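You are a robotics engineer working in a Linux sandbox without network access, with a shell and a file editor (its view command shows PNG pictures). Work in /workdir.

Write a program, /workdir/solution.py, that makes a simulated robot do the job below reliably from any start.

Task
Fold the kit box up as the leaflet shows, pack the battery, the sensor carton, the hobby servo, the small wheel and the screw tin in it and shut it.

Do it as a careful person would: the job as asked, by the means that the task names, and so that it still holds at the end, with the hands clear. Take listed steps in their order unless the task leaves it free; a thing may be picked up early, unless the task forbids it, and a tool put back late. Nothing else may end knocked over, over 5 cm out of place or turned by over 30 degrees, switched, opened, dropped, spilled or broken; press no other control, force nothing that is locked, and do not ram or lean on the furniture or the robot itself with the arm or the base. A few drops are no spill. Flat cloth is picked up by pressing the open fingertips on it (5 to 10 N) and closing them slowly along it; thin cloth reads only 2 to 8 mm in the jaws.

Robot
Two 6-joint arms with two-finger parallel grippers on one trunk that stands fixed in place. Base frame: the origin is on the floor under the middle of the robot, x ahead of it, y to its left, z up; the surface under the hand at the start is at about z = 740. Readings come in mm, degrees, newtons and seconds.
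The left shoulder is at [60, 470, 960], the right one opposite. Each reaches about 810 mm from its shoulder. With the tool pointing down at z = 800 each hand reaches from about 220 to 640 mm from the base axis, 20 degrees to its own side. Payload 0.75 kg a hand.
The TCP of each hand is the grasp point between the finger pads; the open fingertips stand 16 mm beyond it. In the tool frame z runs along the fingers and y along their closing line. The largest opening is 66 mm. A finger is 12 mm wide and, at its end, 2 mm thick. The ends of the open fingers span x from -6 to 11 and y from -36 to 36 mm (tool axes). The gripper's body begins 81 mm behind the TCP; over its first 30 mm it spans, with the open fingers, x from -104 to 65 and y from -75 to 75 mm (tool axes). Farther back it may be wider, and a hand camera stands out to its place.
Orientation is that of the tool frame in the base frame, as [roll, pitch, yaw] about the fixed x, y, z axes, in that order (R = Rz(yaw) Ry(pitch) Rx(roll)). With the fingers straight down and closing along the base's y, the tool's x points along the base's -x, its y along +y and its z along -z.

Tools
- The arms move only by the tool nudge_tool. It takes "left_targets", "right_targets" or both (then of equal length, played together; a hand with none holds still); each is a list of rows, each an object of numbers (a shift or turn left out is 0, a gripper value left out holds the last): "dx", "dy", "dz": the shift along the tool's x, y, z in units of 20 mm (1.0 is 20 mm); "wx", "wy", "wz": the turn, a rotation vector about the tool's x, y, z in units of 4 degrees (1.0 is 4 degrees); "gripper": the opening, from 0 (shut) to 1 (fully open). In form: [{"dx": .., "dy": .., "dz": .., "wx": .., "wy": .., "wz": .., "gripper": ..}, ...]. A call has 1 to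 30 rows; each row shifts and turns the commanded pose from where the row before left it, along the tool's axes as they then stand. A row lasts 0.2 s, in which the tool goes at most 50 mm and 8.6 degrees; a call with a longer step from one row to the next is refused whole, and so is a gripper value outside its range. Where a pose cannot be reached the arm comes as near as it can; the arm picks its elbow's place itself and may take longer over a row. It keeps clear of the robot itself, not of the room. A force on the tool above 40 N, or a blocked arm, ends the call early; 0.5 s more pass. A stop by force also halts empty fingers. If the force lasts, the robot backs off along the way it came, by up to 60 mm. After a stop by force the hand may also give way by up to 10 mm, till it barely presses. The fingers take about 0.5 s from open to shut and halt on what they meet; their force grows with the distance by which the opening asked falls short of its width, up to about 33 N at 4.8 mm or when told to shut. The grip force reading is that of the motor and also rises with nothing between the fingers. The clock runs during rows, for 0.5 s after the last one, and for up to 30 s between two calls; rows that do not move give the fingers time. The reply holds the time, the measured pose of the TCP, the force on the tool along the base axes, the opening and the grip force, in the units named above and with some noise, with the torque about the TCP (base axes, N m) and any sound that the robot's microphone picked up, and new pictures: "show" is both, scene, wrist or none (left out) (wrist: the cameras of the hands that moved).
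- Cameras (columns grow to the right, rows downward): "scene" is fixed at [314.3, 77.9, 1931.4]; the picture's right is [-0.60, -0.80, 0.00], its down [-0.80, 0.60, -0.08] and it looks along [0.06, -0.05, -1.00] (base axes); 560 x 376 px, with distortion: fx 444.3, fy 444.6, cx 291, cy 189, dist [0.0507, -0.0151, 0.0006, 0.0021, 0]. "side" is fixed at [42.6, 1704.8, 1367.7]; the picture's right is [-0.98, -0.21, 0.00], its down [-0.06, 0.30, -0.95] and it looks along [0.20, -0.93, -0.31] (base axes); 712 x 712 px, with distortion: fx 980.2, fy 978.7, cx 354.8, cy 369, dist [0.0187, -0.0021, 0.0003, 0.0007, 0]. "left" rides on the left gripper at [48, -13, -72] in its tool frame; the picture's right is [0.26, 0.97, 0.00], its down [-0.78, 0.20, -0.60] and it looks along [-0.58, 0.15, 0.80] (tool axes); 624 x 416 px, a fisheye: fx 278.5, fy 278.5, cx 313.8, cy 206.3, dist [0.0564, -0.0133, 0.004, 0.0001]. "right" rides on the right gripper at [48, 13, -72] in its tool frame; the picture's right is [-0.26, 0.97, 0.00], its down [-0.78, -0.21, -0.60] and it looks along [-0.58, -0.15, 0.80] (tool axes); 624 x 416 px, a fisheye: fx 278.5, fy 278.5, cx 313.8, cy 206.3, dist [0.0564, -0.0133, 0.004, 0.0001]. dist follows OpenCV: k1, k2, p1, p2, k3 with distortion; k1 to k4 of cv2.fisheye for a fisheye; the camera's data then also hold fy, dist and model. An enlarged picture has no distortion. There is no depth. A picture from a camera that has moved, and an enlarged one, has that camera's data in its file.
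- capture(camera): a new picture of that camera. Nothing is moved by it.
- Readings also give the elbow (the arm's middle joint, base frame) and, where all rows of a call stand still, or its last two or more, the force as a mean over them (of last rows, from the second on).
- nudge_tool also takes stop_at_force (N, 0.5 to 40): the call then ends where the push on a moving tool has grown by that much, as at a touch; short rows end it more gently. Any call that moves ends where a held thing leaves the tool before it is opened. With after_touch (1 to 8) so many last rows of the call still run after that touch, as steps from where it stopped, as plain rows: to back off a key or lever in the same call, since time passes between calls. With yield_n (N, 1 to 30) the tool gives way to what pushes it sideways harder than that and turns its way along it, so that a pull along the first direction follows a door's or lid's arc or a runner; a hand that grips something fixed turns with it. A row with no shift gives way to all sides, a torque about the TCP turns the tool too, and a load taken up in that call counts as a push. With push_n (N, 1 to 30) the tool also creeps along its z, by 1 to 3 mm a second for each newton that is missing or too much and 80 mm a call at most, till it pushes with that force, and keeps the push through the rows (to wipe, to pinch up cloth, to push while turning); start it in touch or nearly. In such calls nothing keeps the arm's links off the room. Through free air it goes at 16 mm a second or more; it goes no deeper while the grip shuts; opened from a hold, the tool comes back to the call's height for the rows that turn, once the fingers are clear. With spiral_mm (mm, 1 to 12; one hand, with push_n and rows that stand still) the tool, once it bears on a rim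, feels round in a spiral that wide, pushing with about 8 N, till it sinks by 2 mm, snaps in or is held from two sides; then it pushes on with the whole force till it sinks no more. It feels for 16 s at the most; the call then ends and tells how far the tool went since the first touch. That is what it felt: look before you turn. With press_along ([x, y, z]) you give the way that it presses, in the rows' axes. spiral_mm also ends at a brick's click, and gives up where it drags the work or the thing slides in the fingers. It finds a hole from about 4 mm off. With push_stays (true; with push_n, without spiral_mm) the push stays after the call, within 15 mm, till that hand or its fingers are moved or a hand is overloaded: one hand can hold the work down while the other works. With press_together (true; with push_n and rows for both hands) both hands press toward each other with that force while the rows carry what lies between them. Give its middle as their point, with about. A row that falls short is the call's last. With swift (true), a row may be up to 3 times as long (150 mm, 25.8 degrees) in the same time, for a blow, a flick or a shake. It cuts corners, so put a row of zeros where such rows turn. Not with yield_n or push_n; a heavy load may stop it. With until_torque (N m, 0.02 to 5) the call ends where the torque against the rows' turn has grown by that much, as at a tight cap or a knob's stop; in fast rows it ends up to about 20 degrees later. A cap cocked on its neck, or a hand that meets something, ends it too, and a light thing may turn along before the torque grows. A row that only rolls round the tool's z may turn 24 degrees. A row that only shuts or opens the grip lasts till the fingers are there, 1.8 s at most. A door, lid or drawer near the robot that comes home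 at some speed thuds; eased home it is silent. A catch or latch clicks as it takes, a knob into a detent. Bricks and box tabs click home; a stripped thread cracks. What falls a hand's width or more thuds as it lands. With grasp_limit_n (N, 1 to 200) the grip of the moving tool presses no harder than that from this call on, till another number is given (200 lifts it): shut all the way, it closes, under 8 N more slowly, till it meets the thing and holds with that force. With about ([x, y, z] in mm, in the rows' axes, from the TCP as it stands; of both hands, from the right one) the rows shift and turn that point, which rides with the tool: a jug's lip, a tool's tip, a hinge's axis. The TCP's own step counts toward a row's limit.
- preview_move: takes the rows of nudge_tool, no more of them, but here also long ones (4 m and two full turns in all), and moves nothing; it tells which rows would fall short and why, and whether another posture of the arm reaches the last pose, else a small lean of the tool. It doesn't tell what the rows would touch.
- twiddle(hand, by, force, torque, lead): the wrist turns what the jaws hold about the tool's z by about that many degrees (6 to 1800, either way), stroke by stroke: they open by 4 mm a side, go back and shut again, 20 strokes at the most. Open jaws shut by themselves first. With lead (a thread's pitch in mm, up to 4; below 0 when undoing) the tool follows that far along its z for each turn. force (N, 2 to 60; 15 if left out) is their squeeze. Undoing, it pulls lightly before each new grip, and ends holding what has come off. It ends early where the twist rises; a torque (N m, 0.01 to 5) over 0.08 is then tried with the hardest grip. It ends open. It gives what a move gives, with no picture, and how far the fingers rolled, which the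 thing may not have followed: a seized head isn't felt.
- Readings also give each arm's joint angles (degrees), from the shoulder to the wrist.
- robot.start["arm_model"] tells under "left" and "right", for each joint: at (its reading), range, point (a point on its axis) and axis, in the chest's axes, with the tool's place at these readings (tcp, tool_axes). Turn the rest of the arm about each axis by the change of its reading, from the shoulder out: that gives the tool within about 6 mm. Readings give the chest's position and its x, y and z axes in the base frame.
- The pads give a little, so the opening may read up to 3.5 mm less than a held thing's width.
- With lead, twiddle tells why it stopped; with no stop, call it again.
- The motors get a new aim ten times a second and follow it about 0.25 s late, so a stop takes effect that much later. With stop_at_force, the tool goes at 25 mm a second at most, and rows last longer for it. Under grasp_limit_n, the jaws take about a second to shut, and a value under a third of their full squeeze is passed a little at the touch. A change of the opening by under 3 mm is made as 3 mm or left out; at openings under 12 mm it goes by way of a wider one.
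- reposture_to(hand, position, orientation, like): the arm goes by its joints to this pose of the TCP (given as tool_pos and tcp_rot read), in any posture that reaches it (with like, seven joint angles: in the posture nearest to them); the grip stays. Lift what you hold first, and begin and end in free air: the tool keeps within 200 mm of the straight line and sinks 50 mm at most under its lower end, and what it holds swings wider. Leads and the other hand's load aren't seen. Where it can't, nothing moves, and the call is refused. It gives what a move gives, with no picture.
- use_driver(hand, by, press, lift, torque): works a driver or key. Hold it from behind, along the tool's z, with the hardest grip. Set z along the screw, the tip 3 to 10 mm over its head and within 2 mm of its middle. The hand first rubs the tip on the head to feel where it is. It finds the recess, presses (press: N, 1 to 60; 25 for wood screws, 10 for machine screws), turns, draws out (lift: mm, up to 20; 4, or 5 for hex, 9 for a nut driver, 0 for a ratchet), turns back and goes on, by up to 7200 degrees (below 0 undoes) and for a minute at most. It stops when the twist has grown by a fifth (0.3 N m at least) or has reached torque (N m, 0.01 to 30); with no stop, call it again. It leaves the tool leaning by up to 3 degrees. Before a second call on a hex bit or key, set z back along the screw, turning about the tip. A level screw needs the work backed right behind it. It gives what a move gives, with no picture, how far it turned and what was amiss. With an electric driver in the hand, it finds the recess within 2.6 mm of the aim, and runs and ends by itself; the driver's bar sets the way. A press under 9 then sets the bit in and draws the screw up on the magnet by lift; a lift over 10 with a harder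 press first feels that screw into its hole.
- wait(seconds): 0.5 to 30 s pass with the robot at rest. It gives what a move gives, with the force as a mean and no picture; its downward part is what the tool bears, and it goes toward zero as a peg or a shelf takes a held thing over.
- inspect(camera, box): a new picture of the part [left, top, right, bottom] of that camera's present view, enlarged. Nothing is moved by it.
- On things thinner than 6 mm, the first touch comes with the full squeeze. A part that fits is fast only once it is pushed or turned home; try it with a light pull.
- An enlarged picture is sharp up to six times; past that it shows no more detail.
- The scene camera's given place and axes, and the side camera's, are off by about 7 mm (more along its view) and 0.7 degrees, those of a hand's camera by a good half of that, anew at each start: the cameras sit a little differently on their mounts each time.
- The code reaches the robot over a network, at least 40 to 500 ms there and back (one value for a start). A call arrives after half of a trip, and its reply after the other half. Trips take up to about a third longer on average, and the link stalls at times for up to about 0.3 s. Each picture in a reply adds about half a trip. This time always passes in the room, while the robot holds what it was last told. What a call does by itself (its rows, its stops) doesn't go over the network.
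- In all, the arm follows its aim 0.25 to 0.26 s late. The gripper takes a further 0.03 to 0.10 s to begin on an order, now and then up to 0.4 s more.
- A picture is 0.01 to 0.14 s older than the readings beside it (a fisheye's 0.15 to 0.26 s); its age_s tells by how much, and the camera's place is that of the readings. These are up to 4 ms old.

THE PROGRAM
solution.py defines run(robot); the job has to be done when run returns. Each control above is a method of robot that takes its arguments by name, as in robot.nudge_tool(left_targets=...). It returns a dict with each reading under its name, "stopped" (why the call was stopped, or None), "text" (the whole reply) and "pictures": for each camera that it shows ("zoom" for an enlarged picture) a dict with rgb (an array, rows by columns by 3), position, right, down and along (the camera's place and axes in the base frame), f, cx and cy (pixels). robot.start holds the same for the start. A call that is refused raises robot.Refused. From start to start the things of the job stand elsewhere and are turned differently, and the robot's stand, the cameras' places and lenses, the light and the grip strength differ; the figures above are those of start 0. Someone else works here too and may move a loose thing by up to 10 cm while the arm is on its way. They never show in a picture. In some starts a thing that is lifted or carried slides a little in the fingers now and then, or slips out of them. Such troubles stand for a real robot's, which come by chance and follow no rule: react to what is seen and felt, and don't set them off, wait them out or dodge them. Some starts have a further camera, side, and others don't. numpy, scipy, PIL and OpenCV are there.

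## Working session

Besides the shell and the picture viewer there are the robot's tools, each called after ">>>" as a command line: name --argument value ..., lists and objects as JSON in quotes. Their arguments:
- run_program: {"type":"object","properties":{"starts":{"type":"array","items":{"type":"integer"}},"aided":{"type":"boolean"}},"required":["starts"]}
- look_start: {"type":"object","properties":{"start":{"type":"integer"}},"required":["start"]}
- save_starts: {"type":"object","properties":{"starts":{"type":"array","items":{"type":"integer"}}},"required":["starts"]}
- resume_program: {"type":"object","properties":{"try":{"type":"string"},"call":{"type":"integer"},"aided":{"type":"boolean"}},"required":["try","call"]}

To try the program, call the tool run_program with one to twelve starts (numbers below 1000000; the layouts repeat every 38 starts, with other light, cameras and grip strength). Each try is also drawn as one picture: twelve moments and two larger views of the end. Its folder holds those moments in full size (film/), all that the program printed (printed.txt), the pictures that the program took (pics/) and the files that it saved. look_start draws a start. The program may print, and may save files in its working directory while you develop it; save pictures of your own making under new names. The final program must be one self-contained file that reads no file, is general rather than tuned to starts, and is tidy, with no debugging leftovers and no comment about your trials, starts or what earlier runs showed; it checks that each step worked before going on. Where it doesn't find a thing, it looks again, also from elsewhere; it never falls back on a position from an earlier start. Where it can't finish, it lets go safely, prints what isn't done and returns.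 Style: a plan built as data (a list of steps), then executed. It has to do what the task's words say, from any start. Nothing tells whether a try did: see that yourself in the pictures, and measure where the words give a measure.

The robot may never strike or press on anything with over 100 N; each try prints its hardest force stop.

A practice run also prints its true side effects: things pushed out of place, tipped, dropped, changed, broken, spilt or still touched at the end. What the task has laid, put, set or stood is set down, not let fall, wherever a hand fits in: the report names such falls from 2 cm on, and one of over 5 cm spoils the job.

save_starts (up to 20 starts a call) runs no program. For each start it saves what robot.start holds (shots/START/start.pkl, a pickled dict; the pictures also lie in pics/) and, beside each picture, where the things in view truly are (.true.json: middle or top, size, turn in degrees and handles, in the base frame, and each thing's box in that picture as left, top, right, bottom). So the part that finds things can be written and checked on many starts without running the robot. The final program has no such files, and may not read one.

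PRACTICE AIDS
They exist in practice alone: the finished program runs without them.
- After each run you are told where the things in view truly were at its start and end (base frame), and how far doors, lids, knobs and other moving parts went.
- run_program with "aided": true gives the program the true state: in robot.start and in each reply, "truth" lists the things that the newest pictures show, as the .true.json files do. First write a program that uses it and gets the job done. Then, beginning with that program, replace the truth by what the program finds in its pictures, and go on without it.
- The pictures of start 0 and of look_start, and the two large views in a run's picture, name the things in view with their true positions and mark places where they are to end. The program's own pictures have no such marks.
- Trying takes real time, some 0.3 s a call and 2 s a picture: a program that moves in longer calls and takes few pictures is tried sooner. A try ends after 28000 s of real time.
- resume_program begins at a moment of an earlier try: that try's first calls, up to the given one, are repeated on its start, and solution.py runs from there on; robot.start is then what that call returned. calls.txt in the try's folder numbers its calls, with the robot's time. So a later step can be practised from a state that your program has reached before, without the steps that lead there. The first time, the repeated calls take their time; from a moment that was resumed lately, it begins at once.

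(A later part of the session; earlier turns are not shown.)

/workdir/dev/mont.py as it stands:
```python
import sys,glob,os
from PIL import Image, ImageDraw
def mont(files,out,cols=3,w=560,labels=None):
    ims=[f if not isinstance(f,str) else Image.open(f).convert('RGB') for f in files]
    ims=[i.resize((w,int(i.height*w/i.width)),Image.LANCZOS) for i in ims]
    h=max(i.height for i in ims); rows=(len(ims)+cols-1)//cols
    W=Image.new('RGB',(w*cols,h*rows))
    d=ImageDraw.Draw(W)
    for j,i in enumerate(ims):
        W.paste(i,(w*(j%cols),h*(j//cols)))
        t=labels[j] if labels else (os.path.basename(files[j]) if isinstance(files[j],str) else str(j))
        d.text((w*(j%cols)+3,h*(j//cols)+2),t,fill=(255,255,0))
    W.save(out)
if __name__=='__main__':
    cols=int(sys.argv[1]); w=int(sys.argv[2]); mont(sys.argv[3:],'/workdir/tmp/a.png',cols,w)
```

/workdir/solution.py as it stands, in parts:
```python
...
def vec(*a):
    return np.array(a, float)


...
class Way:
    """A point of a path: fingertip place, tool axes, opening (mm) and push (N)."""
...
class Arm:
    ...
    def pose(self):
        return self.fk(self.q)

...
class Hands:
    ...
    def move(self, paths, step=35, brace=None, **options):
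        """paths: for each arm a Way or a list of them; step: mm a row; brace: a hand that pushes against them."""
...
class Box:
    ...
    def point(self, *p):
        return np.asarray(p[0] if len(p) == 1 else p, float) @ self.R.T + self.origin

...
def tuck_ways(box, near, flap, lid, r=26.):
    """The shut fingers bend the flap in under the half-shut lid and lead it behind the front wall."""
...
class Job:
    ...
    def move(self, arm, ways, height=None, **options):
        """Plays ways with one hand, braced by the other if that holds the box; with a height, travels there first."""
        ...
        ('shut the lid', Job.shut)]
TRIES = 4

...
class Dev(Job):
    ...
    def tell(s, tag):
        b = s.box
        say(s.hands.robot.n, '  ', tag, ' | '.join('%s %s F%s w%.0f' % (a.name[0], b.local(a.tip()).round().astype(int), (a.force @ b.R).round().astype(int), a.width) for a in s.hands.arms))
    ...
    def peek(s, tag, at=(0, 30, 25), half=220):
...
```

```bash
cd /workdir; cat dev/o.sh; cat tmp/lg.py; ls runs/080_start17 | head -80; python3 tmp/lg.py 080_start17 254 276 both
```

```text
#!/bin/bash
# o.sh RUN [from step] [to step]: the log without the static angles
awk -v a="${2:-0}" -v b="${3:-99}" '/^[0-9]+ == /{on=($3>=a && $3<=b)} on' /workdir/runs/$1/out.txt | sed -E 's/ (top|inner)=[-0-9]+ (inner)=[-0-9]+ / /; s/ [LR]fe=(89|90|91)( |$)/ /g; s/ front=(89|90)( |$)/ /; s/ [LR]s=(89|90|91)( |$)/ /g; s/  +/ /g; s/\[ /[/g' | cut -c1-230
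import json,sys
run,a,b=sys.argv[1],int(sys.argv[2]),int(sys.argv[3]); names=sys.argv[4:]
for l in open('/workdir/runs/%s/log.jsonl'%run):
    d=json.loads(l)
    if a<=d['n']<=b:
        T={t['name']:t for t in d.get('truth',[])}
        print(d['n'],d['call'],d.get('clock'),*[(d.get(h+'_tool_pos'),d.get(h+'_tcp_rot'),d.get(h+'_force'),d.get(h+'_gripper_width')) for h in (['left','right'] if 'both' in names else ['right'] if 'right' in names else ['left'])],d.get('stopped') or '',d.get('heard') or '',*[(k,T[k].get('centre'),T[k].get('yaw')) for k in T if any(k.endswith(n) for n in names)])
calls.txt
ck_0.pkl
ck_100.pkl
ck_108.pkl
ck_113.pkl
ck_12.pkl
ck_137.pkl
ck_154.pkl
ck_173.pkl
ck_182.pkl
ck_195.pkl
ck_20.pkl
ck_204.pkl
ck_213.pkl
ck_223.pkl
ck_232.pkl
ck_43.pkl
ck_63.pkl
ck_69.pkl
ck_74.pkl
ck_79.pkl
ck_92.pkl
film
film.png
fixed.pkl
log.jsonl
o021.jpg
o025.jpg
o027.jpg
o028.jpg
o033.jpg
o034.jpg
o042.jpg
o043.jpg
o044.jpg
o045.jpg
o050.jpg
o051.jpg
o055.jpg
o056.jpg
o062.jpg
o063.jpg
o064.jpg
o069.jpg
o070.jpg
o074.jpg
o075.jpg
o079.jpg
o080.jpg
o081.jpg
o086.jpg
o087.jpg
o091.jpg
o092.jpg
o093.jpg
o094.jpg
o100.jpg
o102.jpg
o108.jpg
o109.jpg
o113.jpg
o114.jpg
o118.jpg
o119.jpg
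o120.jpg
o125.jpg
o126.jpg
o130.jpg
o131.jpg
o136.jpg
o137.jpg
o138.jpg
o139.jpg
o143.jpg
o144.jpg
o147.jpg
o148.jpg
o153.jpg
o154.jpg
o155.jpg
254 nudge_tool 904.1 ([408.4, 112.1, 816.7], [-178.0, -38.4, -90.5], [2.9, 0.1, 25.9], 0.0) ([398.7, -86.5, 823.7], [150.3, -0.2, -179.3], [-2.5, -3.9, 2.4], 65.4)  
255 nudge_tool 906.3 ([409.3, 149.8, 842.1], [-177.5, -38.5, -90.6], [2.6, -1.1, -1.7], 0.0) ([398.7, -85.8, 823.9], [150.3, -0.1, -179.3], [-1.9, -2.4, 1.5], 65.4)  
256 nudge_tool 907.6 ([408.9, 150.1, 843.0], [-177.4, -38.5, -90.8], [1.8, -1.4, -1.7], 0.0) ([399.5, -78.9, 816.6], [150.4, -0.2, -179.4], [-2.2, -3.0, 2.5], 65.7)  
257 nudge_tool 911.4 ([308.5, 138.4, 888.5], [-150.5, 0.0, 179.4], [2.1, -1.5, -0.7], 66.0) ([399.7, -78.5, 816.4], [150.4, -0.2, -179.4], [-2.9, -1.9, 2.9], 65.7)  
258 nudge_tool 916.1 ([409.6, 206.0, 811.6], [178.5, 32.6, 89.1], [0.0, 0.6, 0.9], 66.0) ([399.8, -78.5, 816.3], [150.4, -0.2, -179.5], [-1.6, -1.4, 2.5], 65.7)  
259 nudge_tool 918.1 ([409.3, 206.2, 811.2], [178.6, 32.6, 89.1], [0.1, -0.7, 1.0], 66.0) ([398.5, -78.8, 811.5], [150.2, -0.5, -179.9], [-0.2, 0.5, 3.7], 63.2)  
260 nudge_tool 922.1 ([309.6, 145.9, 888.1], [-150.7, -0.3, 179.4], [2.1, -1.9, -1.3], 66.0) ([398.4, -79.0, 810.8], [150.3, -0.6, -179.9], [0.4, 0.4, 3.6], 63.2)  
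261 nudge_tool 924.1 ([272.6, 144.9, 937.6], [-150.6, -0.5, 179.1], [1.5, -2.2, -1.3], 66.0) ([398.3, -79.1, 810.5], [150.3, -0.6, -179.9], [-0.8, -0.5, 2.9], 63.2)  
262 nudge_tool 929.2 ([409.4, 205.2, 811.3], [178.3, 32.6, 89.1], [0.3, -0.5, 2.3], 66.0) ([398.1, -79.6, 809.7], [150.4, -0.7, -179.9], [0.2, 0.2, 3.0], 63.2)  
263 nudge_tool 936.1 ([403.9, 87.2, 857.9], [-149.7, 0.2, 178.4], [-3.4, 8.0, 2.3], 0.0) ([400.0, -82.5, 808.7], [150.6, -0.7, 179.9], [-0.6, -2.9, 1.9], 63.2)  
264 nudge_tool 939.7 ([402.6, 88.3, 826.0], [-149.5, 0.8, 178.2], [0.5, 5.5, 6.3], 0.0) ([401.9, -85.0, 807.7], [150.7, -0.7, 179.6], [0.6, -2.6, 2.9], 63.2)  
265 nudge_tool 942.6 ([403.9, 102.3, 829.0], [-149.5, 0.9, 178.8], [3.4, -2.1, -2.0], 0.0) ([397.9, -79.3, 797.8], [150.8, -0.7, -179.5], [-1.6, -3.0, 1.6], 62.9)  
266 nudge_tool 946.6 ([407.5, 71.3, 819.8], [-162.3, -1.2, 178.4], [-3.0, 3.3, 13.2], 0.0) ([398.2, -79.1, 797.7], [150.8, -0.8, -179.6], [-1.6, -4.4, 3.9], 63.2)  
267 nudge_tool 948.1 ([407.6, 71.0, 817.0], [-162.2, -1.1, 178.5], [-2.2, 1.0, 11.5], 0.0) ([398.3, -79.4, 797.6], [150.8, -0.8, -179.6], [-1.4, -4.7, 4.1], 63.2)  
268 nudge_tool 949.6 ([407.6, 71.3, 815.3], [-162.4, -1.3, 178.6], [1.4, -2.6, 12.8], 0.0) ([398.3, -79.3, 797.5], [150.8, -0.9, -179.6], [-1.2, -3.5, 2.7], 63.2)  
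269 nudge_tool 951.2 ([407.4, 71.3, 814.4], [-162.4, -1.4, 178.7], [4.1, -5.0, 13.3], 0.0) ([398.3, -79.2, 797.5], [150.8, -0.8, -179.6], [0.0, -2.9, 2.4], 62.9)  
270 wait 959.9 ([406.5, 72.2, 811.9], [-162.5, -1.6, 178.7], [3.4, -4.4, 12.1], 0.0) ([397.3, -78.0, 797.1], [150.8, -0.9, -179.5], [-0.9, -1.2, 1.1], 62.9)  
271 nudge_tool 962.2 ([406.3, 72.4, 811.5], [-162.6, -1.6, 178.6], [2.4, -5.1, 11.4], 0.0) ([396.7, -108.4, 858.1], [150.6, -0.9, -179.4], [2.5, 1.7, -1.3], 62.9)  
272 nudge_tool 964.6 ([308.9, 145.7, 887.7], [-150.9, -0.1, 179.3], [2.1, -2.2, -0.6], 66.0) ([396.4, -108.8, 858.2], [150.7, -1.0, -179.4], [1.9, 2.4, -1.5], 62.9)  
273 nudge_tool 969.0 ([403.1, 197.9, 811.3], [178.5, 32.8, 89.9], [0.7, -0.3, 0.5], 66.0) ([396.2, -109.3, 858.8], [150.7, -1.0, -179.4], [2.3, 2.1, -0.8], 62.9)  
274 nudge_tool 972.2 ([403.6, 198.6, 810.7], [178.5, 32.5, 90.1], [0.9, -0.2, 0.2], 66.0) ([305.3, -205.1, 1036.4], [-179.2, -0.2, -179.6], [1.0, 1.2, -0.8], 66.0)  
275 nudge_tool 976.9 ([402.9, 199.0, 809.6], [178.6, 32.5, 90.2], [0.5, 0.2, 0.2], 66.0) ([399.2, -382.6, 946.1], [179.2, 19.7, -89.4], [1.0, -0.1, 1.0], 66.0)  
276 nudge_tool 985.4 ([402.2, 199.7, 808.9], [178.7, 32.4, 90.3], [-0.3, -0.6, 0.8], 66.0) ([365.0, -382.5, 996.6], [179.5, 19.8, -89.8], [-0.1, -0.1, 0.7], 66.0)  
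```

```bash
cd /workdir; cat dev/harness.py 2>/dev/null || ls dev; cat dev/build.sh
```

```text
# ================================================================ dev harness (not in the final program)
import json, pickle, time, os, traceback
from PIL import Image
np.set_printoptions(precision=1, suppress=True, linewidth=200)
_out = open('out.txt', 'w')
def say(*a): print(*a, file=_out, flush=True)
NAMES = {'front': 'front wall', 'top': 'wall top', 'inner': 'inner wall', 'back': 'back wall', 'lid': 'lid', 'flap': 'lid flap'}
for _s, _w in ((1, 'right'), (-1, 'left')):
    NAMES.update({('side', _s): _w + ' side', ('front ear', _s): _w + ' front ear', ('back ear', _s): _w + ' back ear', ('wing', _s): _w + ' lid wing'})
def short(name): return name if isinstance(name, str) else ('R' if name[1] > 0 else 'L') + ''.join(w[0] for w in name[0].split())
class Spy:
    def __init__(s, robot, n=0):
        s._r = robot; s.start = robot.start; s.Refused = robot.Refused; s.n = n; s.truth = {}; s.fresh = set(); s.log = open('log.jsonl', 'w'); s.note(robot.start); s.last = robot.start; s.tag = ''; s.peak = 0
    def note(s, r):
        if r.get('truth'):
            s.fresh = {t['name'] for t in r['truth']}
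            s.truth.update({t['name']: t for t in r['truth']})
    def __getattr__(s, name):
        def f(**k):
            s.n += 1
            try: r = getattr(s._r, name)(**k)
            except s.Refused as e:
                say(s.n, 'REFUSED', name, e); raise
            s.note(r)
            if 'clock' in r: s.last = r
            d = {a: b for a, b in r.items() if a not in ('pictures', 'text')}
            d['n'] = s.n; d['call'] = name; d['tag'] = s.tag; d['pics'] = list(r.get('pictures') or [])
            if not d['pics']: d.pop('truth', None)
            s.log.write(json.dumps(d, default=str) + '\n'); s.log.flush()
            odd = {a: b for a, b in d.items() if not a.startswith(('left_', 'right_', 'chest', 'clock', 'truth', 'n', 'call', 'tag', 'pics', 'stop')) and 'joints allow' not in a and b and name not in ('inspect', 'capture')}
            if odd: say(s.n, '!!', str(odd)[:200])
            return r
        return f
    def true(s, c):
        n = 'kit box ' + NAMES[c]; return '%.0f' % s.truth[n]['now'] if n in s.fresh else '?'
    def folds(s): return ' '.join('%s=%s' % (short(c), s.true(c)) for c in NAMES if s.true(c) not in ('?', '0', '-0'))
def pack(o):
    t = type(o).__name__
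    if t == 'Arm': return ('@arm', o.name)
    if t == 'Hands': return ('@hands', {a.name: dict(a.__dict__) for a in o.arms}, o.clicks)
    if t == 'Item': return ('@item', o.name, o.at, o.score)
    if t in ('Box', 'View'): return ('@' + t, {k: pack(v) for k, v in o.__dict__.items() if k not in ('rgb', 'red', 'blueness', 'hidden', 'void', 'bare', 'board')})
    if isinstance(o, dict): return {pack(k): pack(v) for k, v in o.items()}
    if isinstance(o, (list, tuple)): return type(o)(pack(v) for v in o)
    return o
def save(job, i):
    spy = job.hands.robot
    pickle.dump((spy.n, i, spy.truth, {k: pack(v) for k, v in job.__dict__.items()}), open('ck_%d.pkl' % spy.n, 'wb'))
def load(robot, path):
    n, i, truth, d = pickle.load(open('/workdir/runs/' + path, 'rb'))
    spy = Spy(robot, n); spy.truth = {**truth, **spy.truth}
    hands = Hands.__new__(Hands); hands.robot = spy; hands.reply = robot.start; hands.clicks = d['hands'][2]
    for name, a in d['hands'][1].items():
        arm = Arm.__new__(Arm); arm.__dict__.update(a); setattr(hands, name, arm)
    hands.arms = hands.left, hands.right
    def un(o):
        if isinstance(o, tuple) and o and isinstance(o[0], str) and o[0].startswith('@'):
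            if o[0] == '@arm': return getattr(hands, o[1])
            if o[0] == '@hands': return hands
            if o[0] == '@item':
                x, = [it for it in make_items() if it.name == o[1]]; x.at, x.score = o[2:]; return x
            c = globals()[o[0][1:]]; x = c.__new__(c); x.__dict__.update({k: un(v) for k, v in o[1].items()}); return x
        if isinstance(o, dict): return {un(k): un(v) for k, v in o.items()}
        if isinstance(o, (list, tuple)): return type(o)(un(v) for v in o)
        return o
    job = Dev.__new__(Dev); job.__dict__.update({k: un(v) for k, v in d.items()})
    return job, i
def overlay(view, box, name):
    im = cv2.resize((255 * (view.rgb / 255) ** .7).astype('u1'), None, fx=1.5, fy=1.5, interpolation=cv2.INTER_LINEAR)
    rims = visible_rims(view, box)
    if rims:
        good, e = colour_edges(view, *rims[2:5], 2.5)
        for a, b, g in zip(rims[2], e, good): cv2.circle(im, tuple(int(c) for c in np.round((a * 1.5 + .25) * 4)), 6, (0, 255, 0) if g and np.linalg.norm(a - b) < 2 else (255, 0, 0), -1, cv2.LINE_AA, 2)
    Image.fromarray(im).save(name, quality=85)
_track = track; _locate = locate; _shares = []; _got = []
def track(*a, **k):
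    _shares.append(0); return _track(*a, **k)
def locate(b, views, *a):
    r = _locate(b, views, *a); _got[:] = r
    for v in views: v.place()
    return r
_seen = []
class Dev(Job):
    def view(s, arm, way=None, height=110):
        v = super().view(arm, way, height); spy = s.hands.robot; _seen.append((spy.n, v, set(spy.fresh)))
        pickle.dump((pack(s.box), [(pack(v), cv2.imencode('.png', v.rgb.astype('u1'))[1])], None, spy.truth, spy.fresh), open('v%03d.pkl' % spy.n, 'wb'))
        return v
    def look(s, arm, *ways, creases=(), folds=None, height=110):
        spy = s.hands.robot; _shares.clear(); _seen.clear(); _got.clear()
        try: super().look(arm, *ways, creases=creases, folds=folds, height=height)
        finally:
            if _got:
                t = spy.truth.get('kit box'); b, share, score = _got; spy.fresh = set().union(*[f for _, _, f in _seen])
                say(','.join(str(n) for n, *_ in _seen), ' look', arm.name[0], b.at, 'err', np.r_[b.at[:2] - t['centre'][:2], wrap(b.at[2] - t['yaw'])] if t else '', 'share %.2f/%d' % (share, len(_shares)), 's%.0f' % score if folds else '', ' '.join('%s=%.0f(%s)' % (short(c), b.fold[c], spy.true(c)) for c in creases), '|', spy.folds() if len(creases) else '')
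                for n, v, _ in _seen: overlay(v, b, 'o%03d.jpg' % n)
    def tell(s, tag):
        b = s.box
        say(s.hands.robot.n, '  ', tag, ' | '.join('%s %s F%s w%.0f' % (a.name[0], b.local(a.tip()).round().astype(int), (a.force @ b.R).round().astype(int), a.width) for a in s.hands.arms))
    def move(s, arm, ways, height=None, **k):
        try: super().move(arm, ways, height, **k)
        finally:
            if arm.push.any() or k.get('grasp_limit_n'): s.tell('miss %s' % ((arm.tip() - arm.goal[0]) @ s.box.R))
            if PEEK and height is None: s.peek('m', *PEEK)
    def gauge_gap(s):
        r = super().gauge_gap(); spy = s.hands.robot; overlay(_seen[-1][1], s.box, 'o%03d.jpg' % spy.n)
        say(spy.n, '  GAP %.0f lid=%.0f(%s)' % (r[0], lid_angle(*r, s.box.fold['flap']), spy.true('lid'))); return r
    def items_now(s, items):
        T = s.hands.robot.truth
        for it in items:
            say(s.hands.robot.n, ' item', it.name, it.at, '%.2f' % it.score, 'true', T[it.name]['centre'] if it.name in T else None, T[it.name]['yaw'] if it.name in T else None)
    def search(s, items, scene): super().search(items, scene); s.items_now(items)
    def spot(s, item): arm = super().spot(item); s.items_now([item]); return arm
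    def overview(s):
        v = super().overview(); Image.fromarray(v.rgb.astype('u1')).save('s%03d.jpg' % s.hands.robot.n); return v
    def find_again(s):
        super().find_again(); say(s.hands.robot.n, '  found again', s.box.at)
    def rake(s, item, arm):
        a = item.at.copy(); super().rake(item, arm); say(s.hands.robot.n, '  RAKE', item.name, a, item.at)
    def stays(s, item, arm, way):
        r = super().stays(item, arm, way); s.items_now([item]); return r
    def let_go(s):
        s.peek('trouble'); super().let_go()
    def peek(s, tag, at=(0, 30, 25), half=220):
        spy = s.hands.robot
        if not spy.truth: return
        cam = 'side' if 'side' in FIXED else 'scene'
        v = FIXED[cam]; P = s.box.point(at); u = v.project(P); k = half * v.f[0] / np.linalg.norm(P - v.p); W, H = v.size
        box = [int(max(0, u[0] - k)), int(max(0, u[1] - k * H / W)), int(min(W, u[0] + k)), int(min(H, u[1] + k * H / W))]
        if box[2] - box[0] < 20 or box[3] - box[1] < 20: return
        im = spy.inspect(camera=cam, box=box)['pictures']['zoom']['rgb']
        Image.fromarray((255 * (im / 255.) ** .7).astype('u1')).save('p%03d_%s.jpg' % (spy.n, tag), quality=90)
        say(spy.n, '  peek', tag, spy.folds())
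FIXED = {}
PEEK = None
def run(robot):
    global RESUME
    def off(path):
        d = pickle.load(open('/workdir/runs/' + path, 'rb'))[3]['hands'][1]
        return sum(np.linalg.norm(d[a]['reading'][0] - robot.start[a + '_tool_pos']) for a in d)
    if RESUME and robot.start['clock'] > 1:
        RESUME = min(RESUME.split(','), key=off)
        job, first = load(robot, RESUME); FIXED.update(pickle.load(open('/workdir/runs/' + RESUME.split('/')[0] + '/fixed.pkl', 'rb')))
        for c, d in FIXED.items(): FIXED[c] = View.__new__(View); FIXED[c].__dict__.update(d[1])
    else:
        job, first = Dev(Spy(robot)), 0; FIXED.update({c: View(p) for c, p in robot.start['pictures'].items() if c in ('scene', 'side')})
    pickle.dump(pack(FIXED), open('fixed.pkl', 'wb'))
    spy = job.hands.robot
    try:
        for i, (label, step, *args) in list(enumerate(PLAN))[first:LAST]:
            save(job, i); spy.tag = label; say(spy.n, '== %d %s t=%.0f' % (i, label, spy.last['clock']))
            def logged(job, *args):
                try: getattr(job, step.__name__)(*args)
                except Failed as e:
                    say(spy.n, 'TROUBLE', e, [f.name for f in traceback.extract_tb(e.__traceback__)][1:]); job.tell('at'); raise
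            if not attempt(job, label, logged, *args):
                say(spy.n, 'GAVE UP', label); return
        save(job, i + 1); job.let_go(); say(spy.n, 'DONE t=%.0f' % spy.last['clock'])
    except Exception:
        say('CRASH', traceback.format_exc())
#!/bin/bash
# usage: build.sh [RESUME ck path or -] [LAST step] [extra files]   (dev build);  build.sh final
cd /workdir
if [ "$1" = final ]; then cat src/[a-h]_*.py > solution.py
else r=${1:--}; { cat src/[a-h]_*.py dev/harness.py "${@:3}"; [ "$r" = - ] && echo "RESUME = None" || echo "RESUME = '$r'"; echo "LAST = ${2:-99}"; } > solution.py; fi
python3 -m py_compile solution.py
```

```bash
cd /workdir; for r in runs/080_* runs/076_*; do echo "$(basename $r) $(awk '/GAP/{g=$0; n=0} {n++; if(n==2 && $2=="miss" && g!="" && $0 ~ /l \[[^]]*\] F[^]]*\] w0/) print g, "|", $0}' $r/out.txt | sed -E 's/  +/ /g' | cut -c1-150| head -1)"; done; echo; for r in runs/080_*; do echo $(basename $r); dev/o.sh $(basename $r) 20 21 | grep -A6 'GAP' | grep 'miss' | grep -v 'w66 |' | head -5; done
```

```text
080_start11 302 GAP 93 lid=68(67) | 304 miss [13.7 17.2 6.2] l [ 14 -69 65] F[ 0 -2 2] w0 | r [ 1 79 59] F[0 3 2] w63
080_start17 262 GAP 87 lid=69(69) | 264 miss [ 8.6 17. 8.2] l [ 9 -69 67] F[-1 -5 6] w0 | r [ 1 83 56] F[-1 3 3] w63
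080_start19 254 GAP 96 lid=66(66) | 256 miss [3.2 9.4 5.2] l [ 3 -77 64] F[-2 -5 3] w0 | r [ 0 75 58] F[3 6 2] w63
080_start21 249 GAP 103 lid=65(65) | 251 miss [6.7 9.6 1.6] l [ 7 -76 60] F[-2 -7 2] w0 | r [ 0 78 60] F[0 5 3] w63
080_start22 245 GAP 84 lid=70(69) | 247 miss [2.5 8.6 2. ] l [ 3 -77 60] F[-2 -5 3] w0 | r [-2 76 57] F[2 5 4] w63
080_start23 303 GAP 98 lid=66(66) | 305 miss [ 6.6 11.4 6.8] l [ 7 -75 65] F[-2 -5 3] w0 | r [-1 76 60] F[1 5 2] w63
080_start24 257 GAP 92 lid=68(67) | 259 miss [ 5.1 12.3 2. ] l [ 5 -74 60] F[-3 -6 2] w0 | r [ 1 80 58] F[2 6 3] w64
080_start26 286 GAP 98 lid=66(66) | 288 miss [4.6 9.9 2.4] l [ 5 -76 61] F[-2 -6 3] w0 | r [ 2 78 60] F[3 7 3] w64
080_start28 272 GAP 88 lid=69(68) | 274 miss [ 4.7 10.9 3.5] l [ 5 -75 62] F[-2 -6 3] w0 | r [ 0 77 58] F[2 4 3] w63
080_start30 273 GAP 96 lid=67(67) | 275 miss [ 7.9 12.8 4.3] l [ 8 -73 63] F[-1 -7 2] w0 | r [ 1 78 59] F[1 5 3] w63
080_start31 276 GAP 93 lid=67(67) | 278 miss [4.3 7.9 3.2] l [ 4 -78 62] F[-2 -7 3] w0 | r [-1 75 60] F[3 5 3] w63
080_start33 268 GAP 94 lid=67(67) | 270 miss [4.8 7.6 2.7] l [ 5 -78 61] F[-2 -6 2] w0 | r [ 0 75 59] F[2 6 4] w64
076_start10 258 GAP 88 lid=69(68) | 260 miss [1.1 8.6 2.6] l [ 1 -77 61] F[-2 -8 3] w0 | r [ 0 75 59] F[2 6 4] w64
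076_start12 323 GAP 93 lid=68(67) | 325 miss [2.1 6. 3.7] l [ 2 -80 62] F[ -2 -10 3] w0 | r [ 0 75 59] F[3 7 5] w64
076_start14 289 GAP 92 lid=68(68) | 291 miss [12. 16.5 4.8] l [ 12 -69 63] F[-1 -1 1] w0 | r [ 0 75 59] F[0 2 2] w63
076_start4 265 GAP 86 lid=69(69) | 267 miss [-1.5 5.8 1. ] l [ -2 -80 59] F[-3 -9 3] w0 | r [ 0 72 59] F[3 6 4] w64
076_start40 278 GAP 90 lid=69(68) | 280 miss [5.9 9.7 3.7] l [ 6 -76 62] F[-2 -6 3] w0 | r [-1 76 58] F[1 6 4] w64
076_start43 258 GAP 100 lid=65(65) | 260 miss [ 5.5 11.6 3.1] l [ 5 -74 62] F[-1 -6 3] w0 | r [ 0 76 60] F[3 7 3] w64
076_start45 290 GAP 77 lid=71(71) | 292 miss [-1.9 7. 3.1] l [ -2 -79 62] F[-2 -9 3] w0 | r [-3 74 57] F[1 7 3] w64
076_start47 269 GAP 85 lid=69(69) | 271 miss [2. 6.6 5.2] l [ 2 -79 64] F[-2 -7 2] w0 | r [ 0 75 58] F[3 6 5] w64
076_start49 
076_start51 284 GAP 92 lid=68(68) | 286 miss [ 7.6 12. 5.8] l [ 8 -74 64] F[-2 -6 2] w0 | r [-4 79 57] F[-1 4 2] w64
076_start6 
076_start8 

080_start11
304 miss [13.7 17.2 6.2] l [14 -69 65] F[0 -2 2] w0 | r [1 79 59] F[0 3 2] w63
306 miss [3.6 -2.6 -3.3] l [4 -61 52] F[1 -1 1] w0 | r [4 73 43] F[0 1 1] w63
080_start17
264 miss [8.6 17. 8.2] l [9 -69 67] F[-1 -5 6] w0 | r [1 83 56] F[-1 3 3] w63
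266 miss [0.2 2.6 5.6] l [0 -55 61] F[2 -3 12] w0 | r [5 77 45] F[2 5 2] w63
267 miss [0.2 3. 2.8] l [0 -55 58] F[2 -2 14] w0 | r [5 78 45] F[2 6 4] w63
268 miss [0.2 2.6 1.1] l [0 -55 56] F[-2 2 13] w0 | r [5 78 45] F[2 3 2] w63
269 miss [0.4 2.6 0.2] l [0 -55 55] F[-4 5 14] w0 | r [5 78 45] F[2 3 2] w63
080_start19
256 miss [3.2 9.4 5.2] l [3 -77 64] F[-2 -5 3] w0 | r [0 75 58] F[3 6 2] w63
258 miss [-0.8 -4.5 -2.9] l [-1 -63 52] F[0 0 2] w0 | r [6 70 43] F[1 2 2] w63
080_start21
251 miss [6.7 9.6 1.6] l [7 -76 60] F[-2 -7 2] w0 | r [0 78 60] F[0 5 3] w63
253 miss [0.9 -3.3 -3.7] l [1 -61 51] F[0 -1 4] w0 | r [5 76 43] F[1 3 2] w63
080_start22
247 miss [2.5 8.6 2. ] l [3 -77 60] F[-2 -5 3] w0 | r [-2 76 57] F[2 5 4] w63
249 miss [1.7 -0.1 -3.6] l [2 -58 51] F[1 -2 5] w0 | r [2 70 42] F[1 3 1] w63
080_start23
305 miss [6.6 11.4 6.8] l [7 -75 65] F[-2 -5 3] w0 | r [-1 76 60] F[1 5 2] w63
307 miss [2.1 -0.7 -0.4] l [2 -59 55] F[-1 0 2] w0 | r [5 71 43] F[0 3 2] w63
080_start24
259 miss [5.1 12.3 2. ] l [5 -74 60] F[-3 -6 2] w0 | r [1 80 58] F[2 6 3] w64
261 miss [2.6 0.6 -4.8] l [3 -57 50] F[0 0 3] w0 | r [7 73 42] F[0 2 1] w63
080_start26
288 miss [4.6 9.9 2.4] l [5 -76 61] F[-2 -6 3] w0 | r [2 78 60] F[3 7 3] w64
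290 miss [-0.5 -1.7 -2.2] l [0 -60 53] F[-1 0 2] w0 | r [5 72 44] F[0 3 2] w63
080_start28
274 miss [4.7 10.9 3.5] l [5 -75 62] F[-2 -6 3] w0 | r [0 77 58] F[2 4 3] w63
276 miss [1.4 -2.9 -4.2] l [1 -61 51] F[-1 0 3] w0 | r [7 70 42] F[1 3 1] w63
080_start30
275 miss [7.9 12.8 4.3] l [8 -73 63] F[-1 -7 2] w0 | r [1 78 59] F[1 5 3] w63
277 miss [0.8 -1.6 -3.1] l [1 -60 52] F[0 1 3] w0 | r [7 73 42] F[0 2 1] w63
080_start31
278 miss [4.3 7.9 3.2] l [4 -78 62] F[-2 -7 3] w0 | r [-1 75 60] F[3 5 3] w63
280 miss [2.4 -2.2 -3.6] l [2 -60 51] F[-1 1 2] w0 | r [3 68 43] F[0 3 2] w63
080_start33
270 miss [4.8 7.6 2.7] l [5 -78 61] F[-2 -6 2] w0 | r [0 75 59] F[2 6 4] w64
272 miss [0.7 -3.6 -3.5] l [1 -62 51] F[0 0 2] w0 | r [4 70 42] F[0 3 2] w63
```

```bash
cd /workdir; python3 dev/mont.py 3 640 runs/080_start17/o257.jpg runs/080_start17/o258.jpg runs/080_start17/o262.jpg runs/080_start17/o272.jpg runs/080_start17/o273.jpg runs/080_start17/p277_trouble.jpg
```

```text
(no output)
```

View /workdir/tmp/a.png

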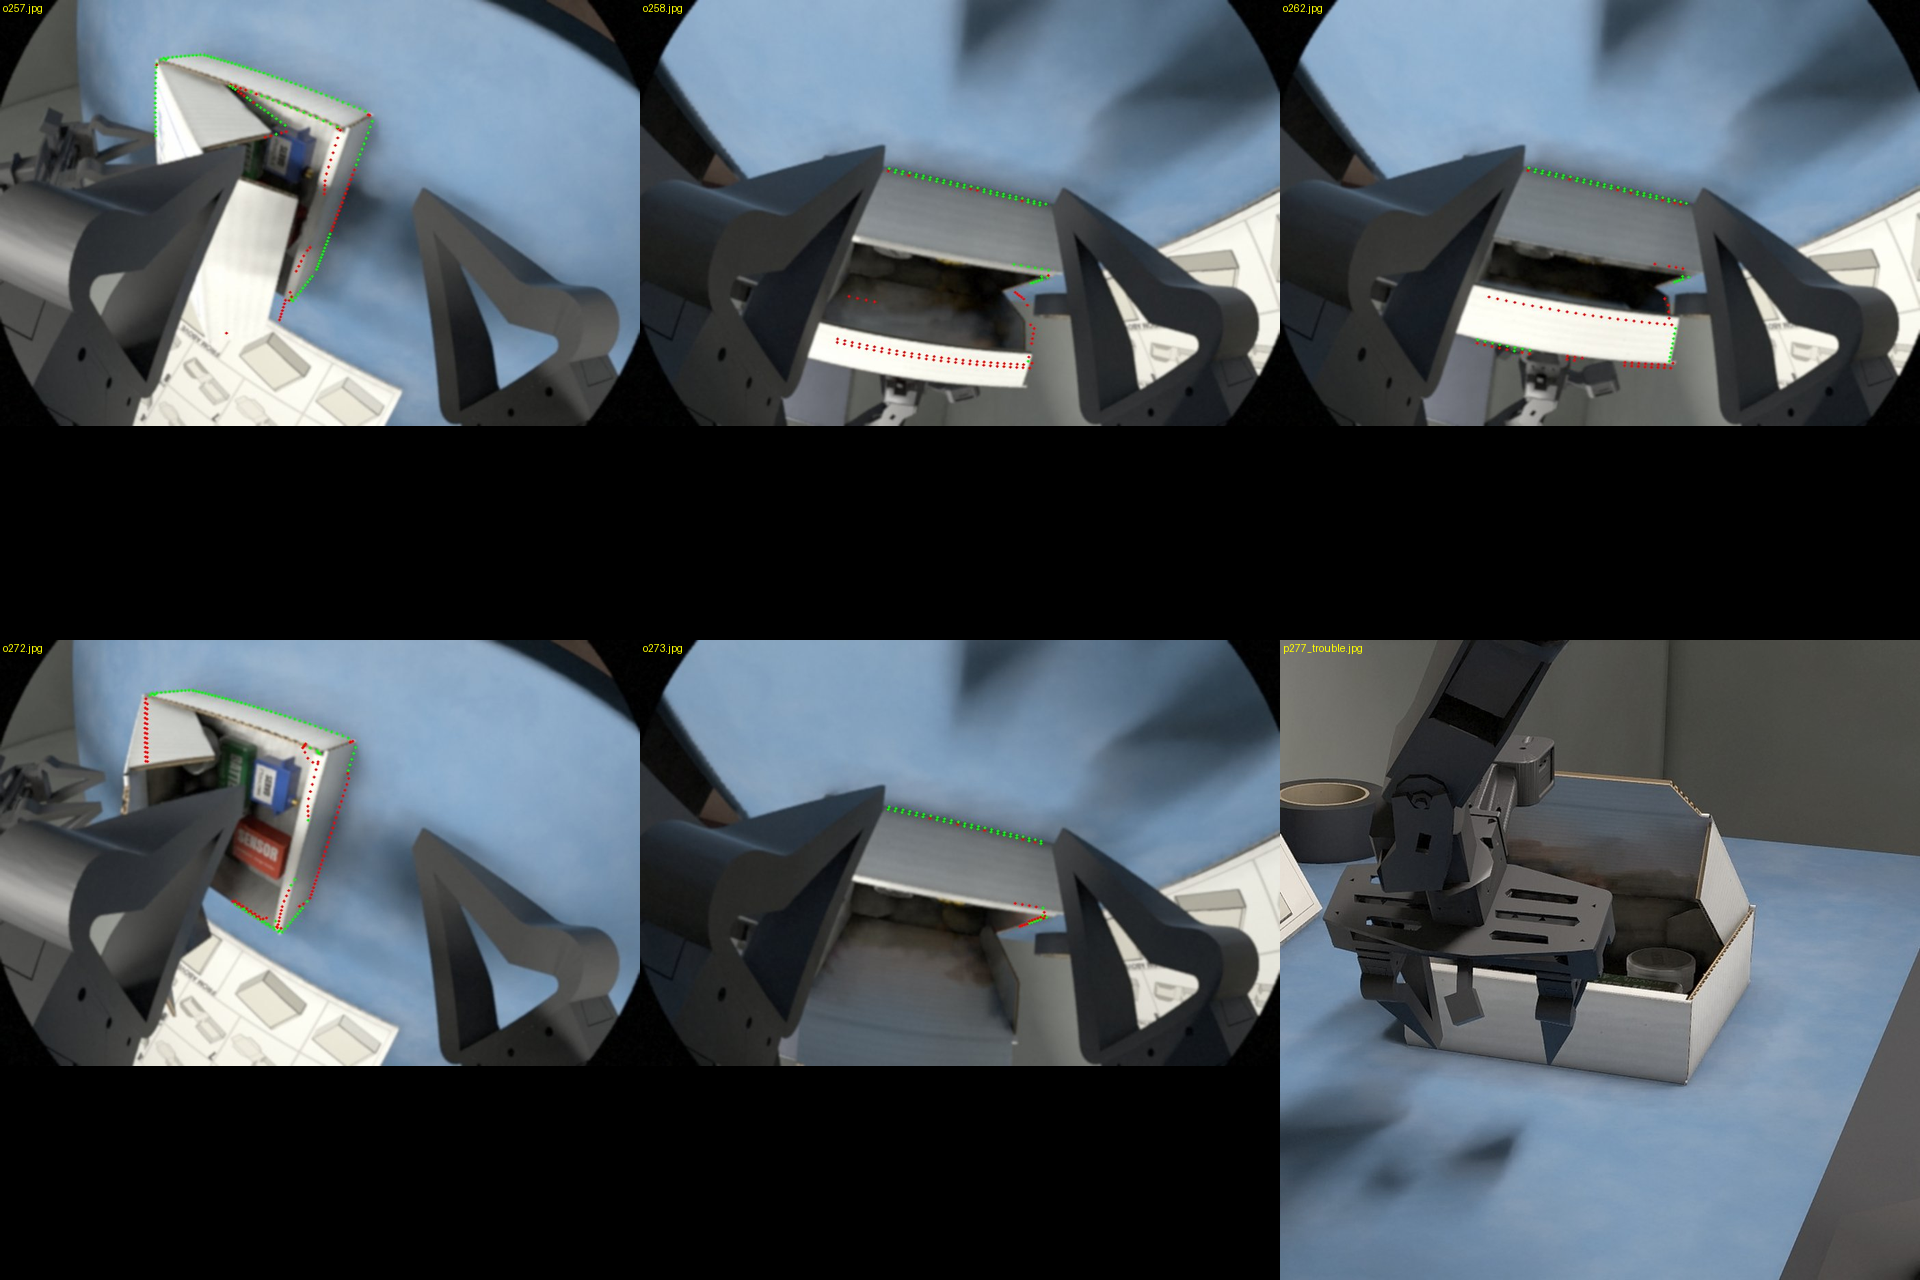

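```bash
cd /workdir; cat dev/x10.py; cat > dev/x11.py <<'EOF'
def _tuck(s, lid):
    box, front, rear = s.box, s.front, s.rear
    pk = lambda t: s.peek(t, (0, -60, 55), 130)
    tuck = tuck_ways(box, s.near, box.fold['flap'], lid)
    s.move(front, [Way(tuck[0].p + box.R @ vec(0, -30, 0), tuck[0].R, 0, dwell=1)] + tuck[:6], step=15); pk('a')
    s.move(front, tuck[6:], step=15); pk('b')
    (p, R), (q, S) = front.pose(), rear.pose()
    q[2] = box.point(0, 0, 47)[2]
    s.hands.move({rear: Way(q + box.R @ vec(0, -3, 0), S, push=box.R @ vec(0, -5, -8), step=2.5, dwell=2),
                     front: [Way(p, R, push=front.push, dwell=4)]}); s.tell('c'); pk('c')
    s.hands.move({front: [Way(p + box.R @ vec(0, -16, 3), R, step=3)]}); s.tell('d'); pk('d')
    raise SystemExit
Dev.tuck = _tuck
EOF
dev/build.sh 080_start17/ck_232.pkl 99 dev/x11.py; sed -i 's/^TRIES = 4/TRIES = 1/' solution.py; sed -i 's/    raise SystemExit/    raise Failed("end")/' solution.py
```

```text
def lift_lid(s, rest):
    up, back = lift_ways(partial(lid_way, s.box, s.near), rest)
    s.move(s.rear, up[:-10], 110, step=20); s.peek('a')
    for a, b in ((-10, -7), (-7, -4), (-4, -2), (-2, None)):
        s.move(s.rear, up[a:b], step=20); s.peek('a')
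    s.hands.call('wait', seconds=6); s.move(s.rear, back, step=20); s.peek('a')
def lower_lid(s, rest):
    over, down = lower_ways(partial(lid_way, s.box, s.near), rest)
    s.move(s.rear, over[:2], 250, step=20); s.peek('a')
    for w in over[2:] + [down]:
        s.move(s.rear, w, step=20); s.peek('a')
    raise Failed('end')
Dev.lower_lid = lower_lid; Dev.lift_lid = lift_lid
```

>>> resume_program --try "080_start17" --call 232 --aided true

```text
start 17: the program ran to its end; ended at 950 s after 41 calls; force stops 0; side effects: none; picture: runs/081_start17/film.png
truly, at the start (base frame, mm): kit box middle [425.0, 171.0, 741.0], turned 173.0 degrees; battery middle [368.0, 614.0, 749.0], turned 97.0 degrees; kit box inside top [424.0, 169.0, 743.0], turned 173.0 degrees; sensor carton middle [344.0, 503.0, 750.0], turned -133.0 degrees; hobby servo middle [578.0, 409.0, 750.0], turned -4.0 degrees; small wheel middle [288.0, -301.0, 750.0], turned 94.0 degrees; screw tin middle [559.0, -276.0, 750.0], turned -140.0 degrees; kit box right back ear middle [293.0, 63.0, 741.0], turned to 0.0 degrees (shut 90.0, open 0.0); kit box right lid wing middle [289.0, -60.0, 741.0], turned to 0.0 degrees (shut 90.0, open 0.0); kit box lid middle [396.0, -69.0, 741.0], turned to 0.0 degrees (shut 90.0, open 0.0); kit box back wall middle [410.0, 48.0, 741.0], turned to -0.0 degrees (shut 90.0, open 0.0); kit box right side middle [307.0, 185.0, 741.0], turned to 0.0 degrees (shut 90.0, open 0.0); kit box inner wall middle [446.0, 352.0, 741.0], turned to -0.0 degrees (shut 90.0, open 0.0); kit box lid flap middle [383.0, -181.0, 741.0], turned to 0.0 degrees (shut 90.0, open 0.0); kit box wall top middle [443.0, 323.0, 741.0], turned to -0.0 degrees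 (shut 90.0, open 0.0); kit box front wall middle [439.0, 293.0, 741.0], turned to -0.0 degrees (shut 90.0, open 0.0)
truly, at the end (base frame, mm): kit box middle [402.0, -2.0, 741.0], turned -179.0 degrees; battery middle [376.0, -8.0, 752.0], turned 0.0 degrees; kit box inside top [402.0, -4.0, 743.0], turned -179.0 degrees; sensor carton middle [440.0, 37.0, 753.0], turned 90.0 degrees; hobby servo middle [367.0, 43.0, 753.0], turned 2.0 degrees; small wheel middle [438.0, -51.0, 753.0], turned 136.0 degrees; screw tin middle [367.0, -63.0, 753.0], turned -71.0 degrees; kit box lid flap middle [401.0, 82.0, 801.0], turned to 91.8 degrees (shut 90.0, open 0.0); kit box wall top middle [401.0, 91.0, 795.0], turned to 81.8 degrees (shut 90.0, open 0.0); kit box lid middle [402.0, -11.0, 809.0], turned to 84.2 degrees (shut 90.0, open 0.0); kit box inner wall middle [401.0, 88.0, 769.0], turned to 97.3 degrees (shut 90.0, open 0.0); kit box front wall middle [401.0, 95.0, 768.0], turned to 89.5 degrees (shut 90.0, open 0.0); kit box back wall middle [403.0, -100.0, 768.0], turned to 86.9 degrees (shut 90.0, open 0.0); kit box right front ear middle [340.0, 91.0, 768.0], turned to 89.6 degrees (shut 90.0, open 0.0); kit box left back ear middle [465.0, -95.0, 768.0], turned to 89.5 degrees (shut 90.0, open 0.0); kit box left front ear middle [463.0, 92.0, 768.0], turned to 89.6 degrees (shut 90.0, open 0.0)
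truly, parts that move: kit box right back ear turns from 90 (shut) to 0 (open) degrees: 0 at the start, -72.8 to 154.7 on the way, 90 at the end; kit box right lid wing turns from 90 (shut) to 0 (open) degrees: 0 at the start, 0 to 160.6 on the way, 94.2 at the end; kit box lid turns from 90 (shut) to 0 (open) degrees: 0 at the start, -2.8 to 84.2 on the way, 84.2 at the end; kit box back wall turns from 90 (shut) to 0 (open) degrees: -0 at the start, -0.2 to 90.5 on the way, 86.9 at the end; kit box right side turns from 90 (shut) to 0 (open) degrees: 0 at the start, 0 to 159.2 on the way, 90.7 at the end; kit box inner wall turns from 90 (shut) to 0 (open) degrees: -0 at the start, -0 to 100 on the way, 97.3 at the end; kit box lid flap turns from 90 (shut) to 0 (open) degrees: 0 at the start, 0 to 113.6 on the way, 91.8 at the end; kit box wall top turns from 90 (shut) to 0 (open) degrees: -0 at the start, -0.1 to 96.1 on the way, 81.8 at the end
Trouble trying to shut the lid: end
```

```bash
cd /workdir; dev/o.sh 081_start17 20 21 | tail -18; python3 dev/mont.py 2 800 runs/081_start17/p*_[abcd].jpg
```

```text
256 miss [3.7 -0.1 2.2] l [0 -134 84] F[-1 1 -3] w0 | r [4 72 63] F[2 3 2] w66
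257 look l [401.3 9.2 179.7] err [2.3 2.2 -0.3] share 0.68/1 | 
258 GAP 110 lid=63(62)
259 miss [2.8 -2.6 4.2] l [1 -189 51] F[0 0 1] w66 | r [3 76 60] F[2 1 3] w63
260 look l [402.2 9.8 179.9] err [3.2 1.8 -0.1] share 0.64/9 | 
261 GAP 94 lid=68(67)
263 miss [3.6 7.7 3.1] l [4 -67 101] F[2 -10 2] w0 | r [-1 79 59] F[2 5 4] w63
264 peek a back=86 lid=76 flap=110 Rbe=89 Lbe=89
265 miss [12. 19.6 5.7] l [12 -66 64] F[-1 -2 3] w0 | r [-1 80 59] F[1 2 1] w63
266 peek b back=86 lid=79 flap=109 Rbe=89 Lbe=90
267 c l [12 -66 62] F[-1 -12 -1] w0 | r [-4 81 54] F[7 15 18] w64
268 peek c back=87 lid=80 flap=108 Rbe=90 Lbe=90
269 d l [13 -81 67] F[-2 3 -1] w0 | r [-3 78 49] F[-1 3 4] w63
270 peek d back=90 lid=81 flap=96 Rbe=90 Lbe=90
270 TROUBLE end ['shut', '_tuck']
270 at l [13 -81 67] F[-2 3 -1] w0 | r [-3 78 49] F[-1 3 4] w63
271 peek trouble back=90 lid=81 flap=96 Rbe=90 Lbe=90
273 GAVE UP shut the lid
```

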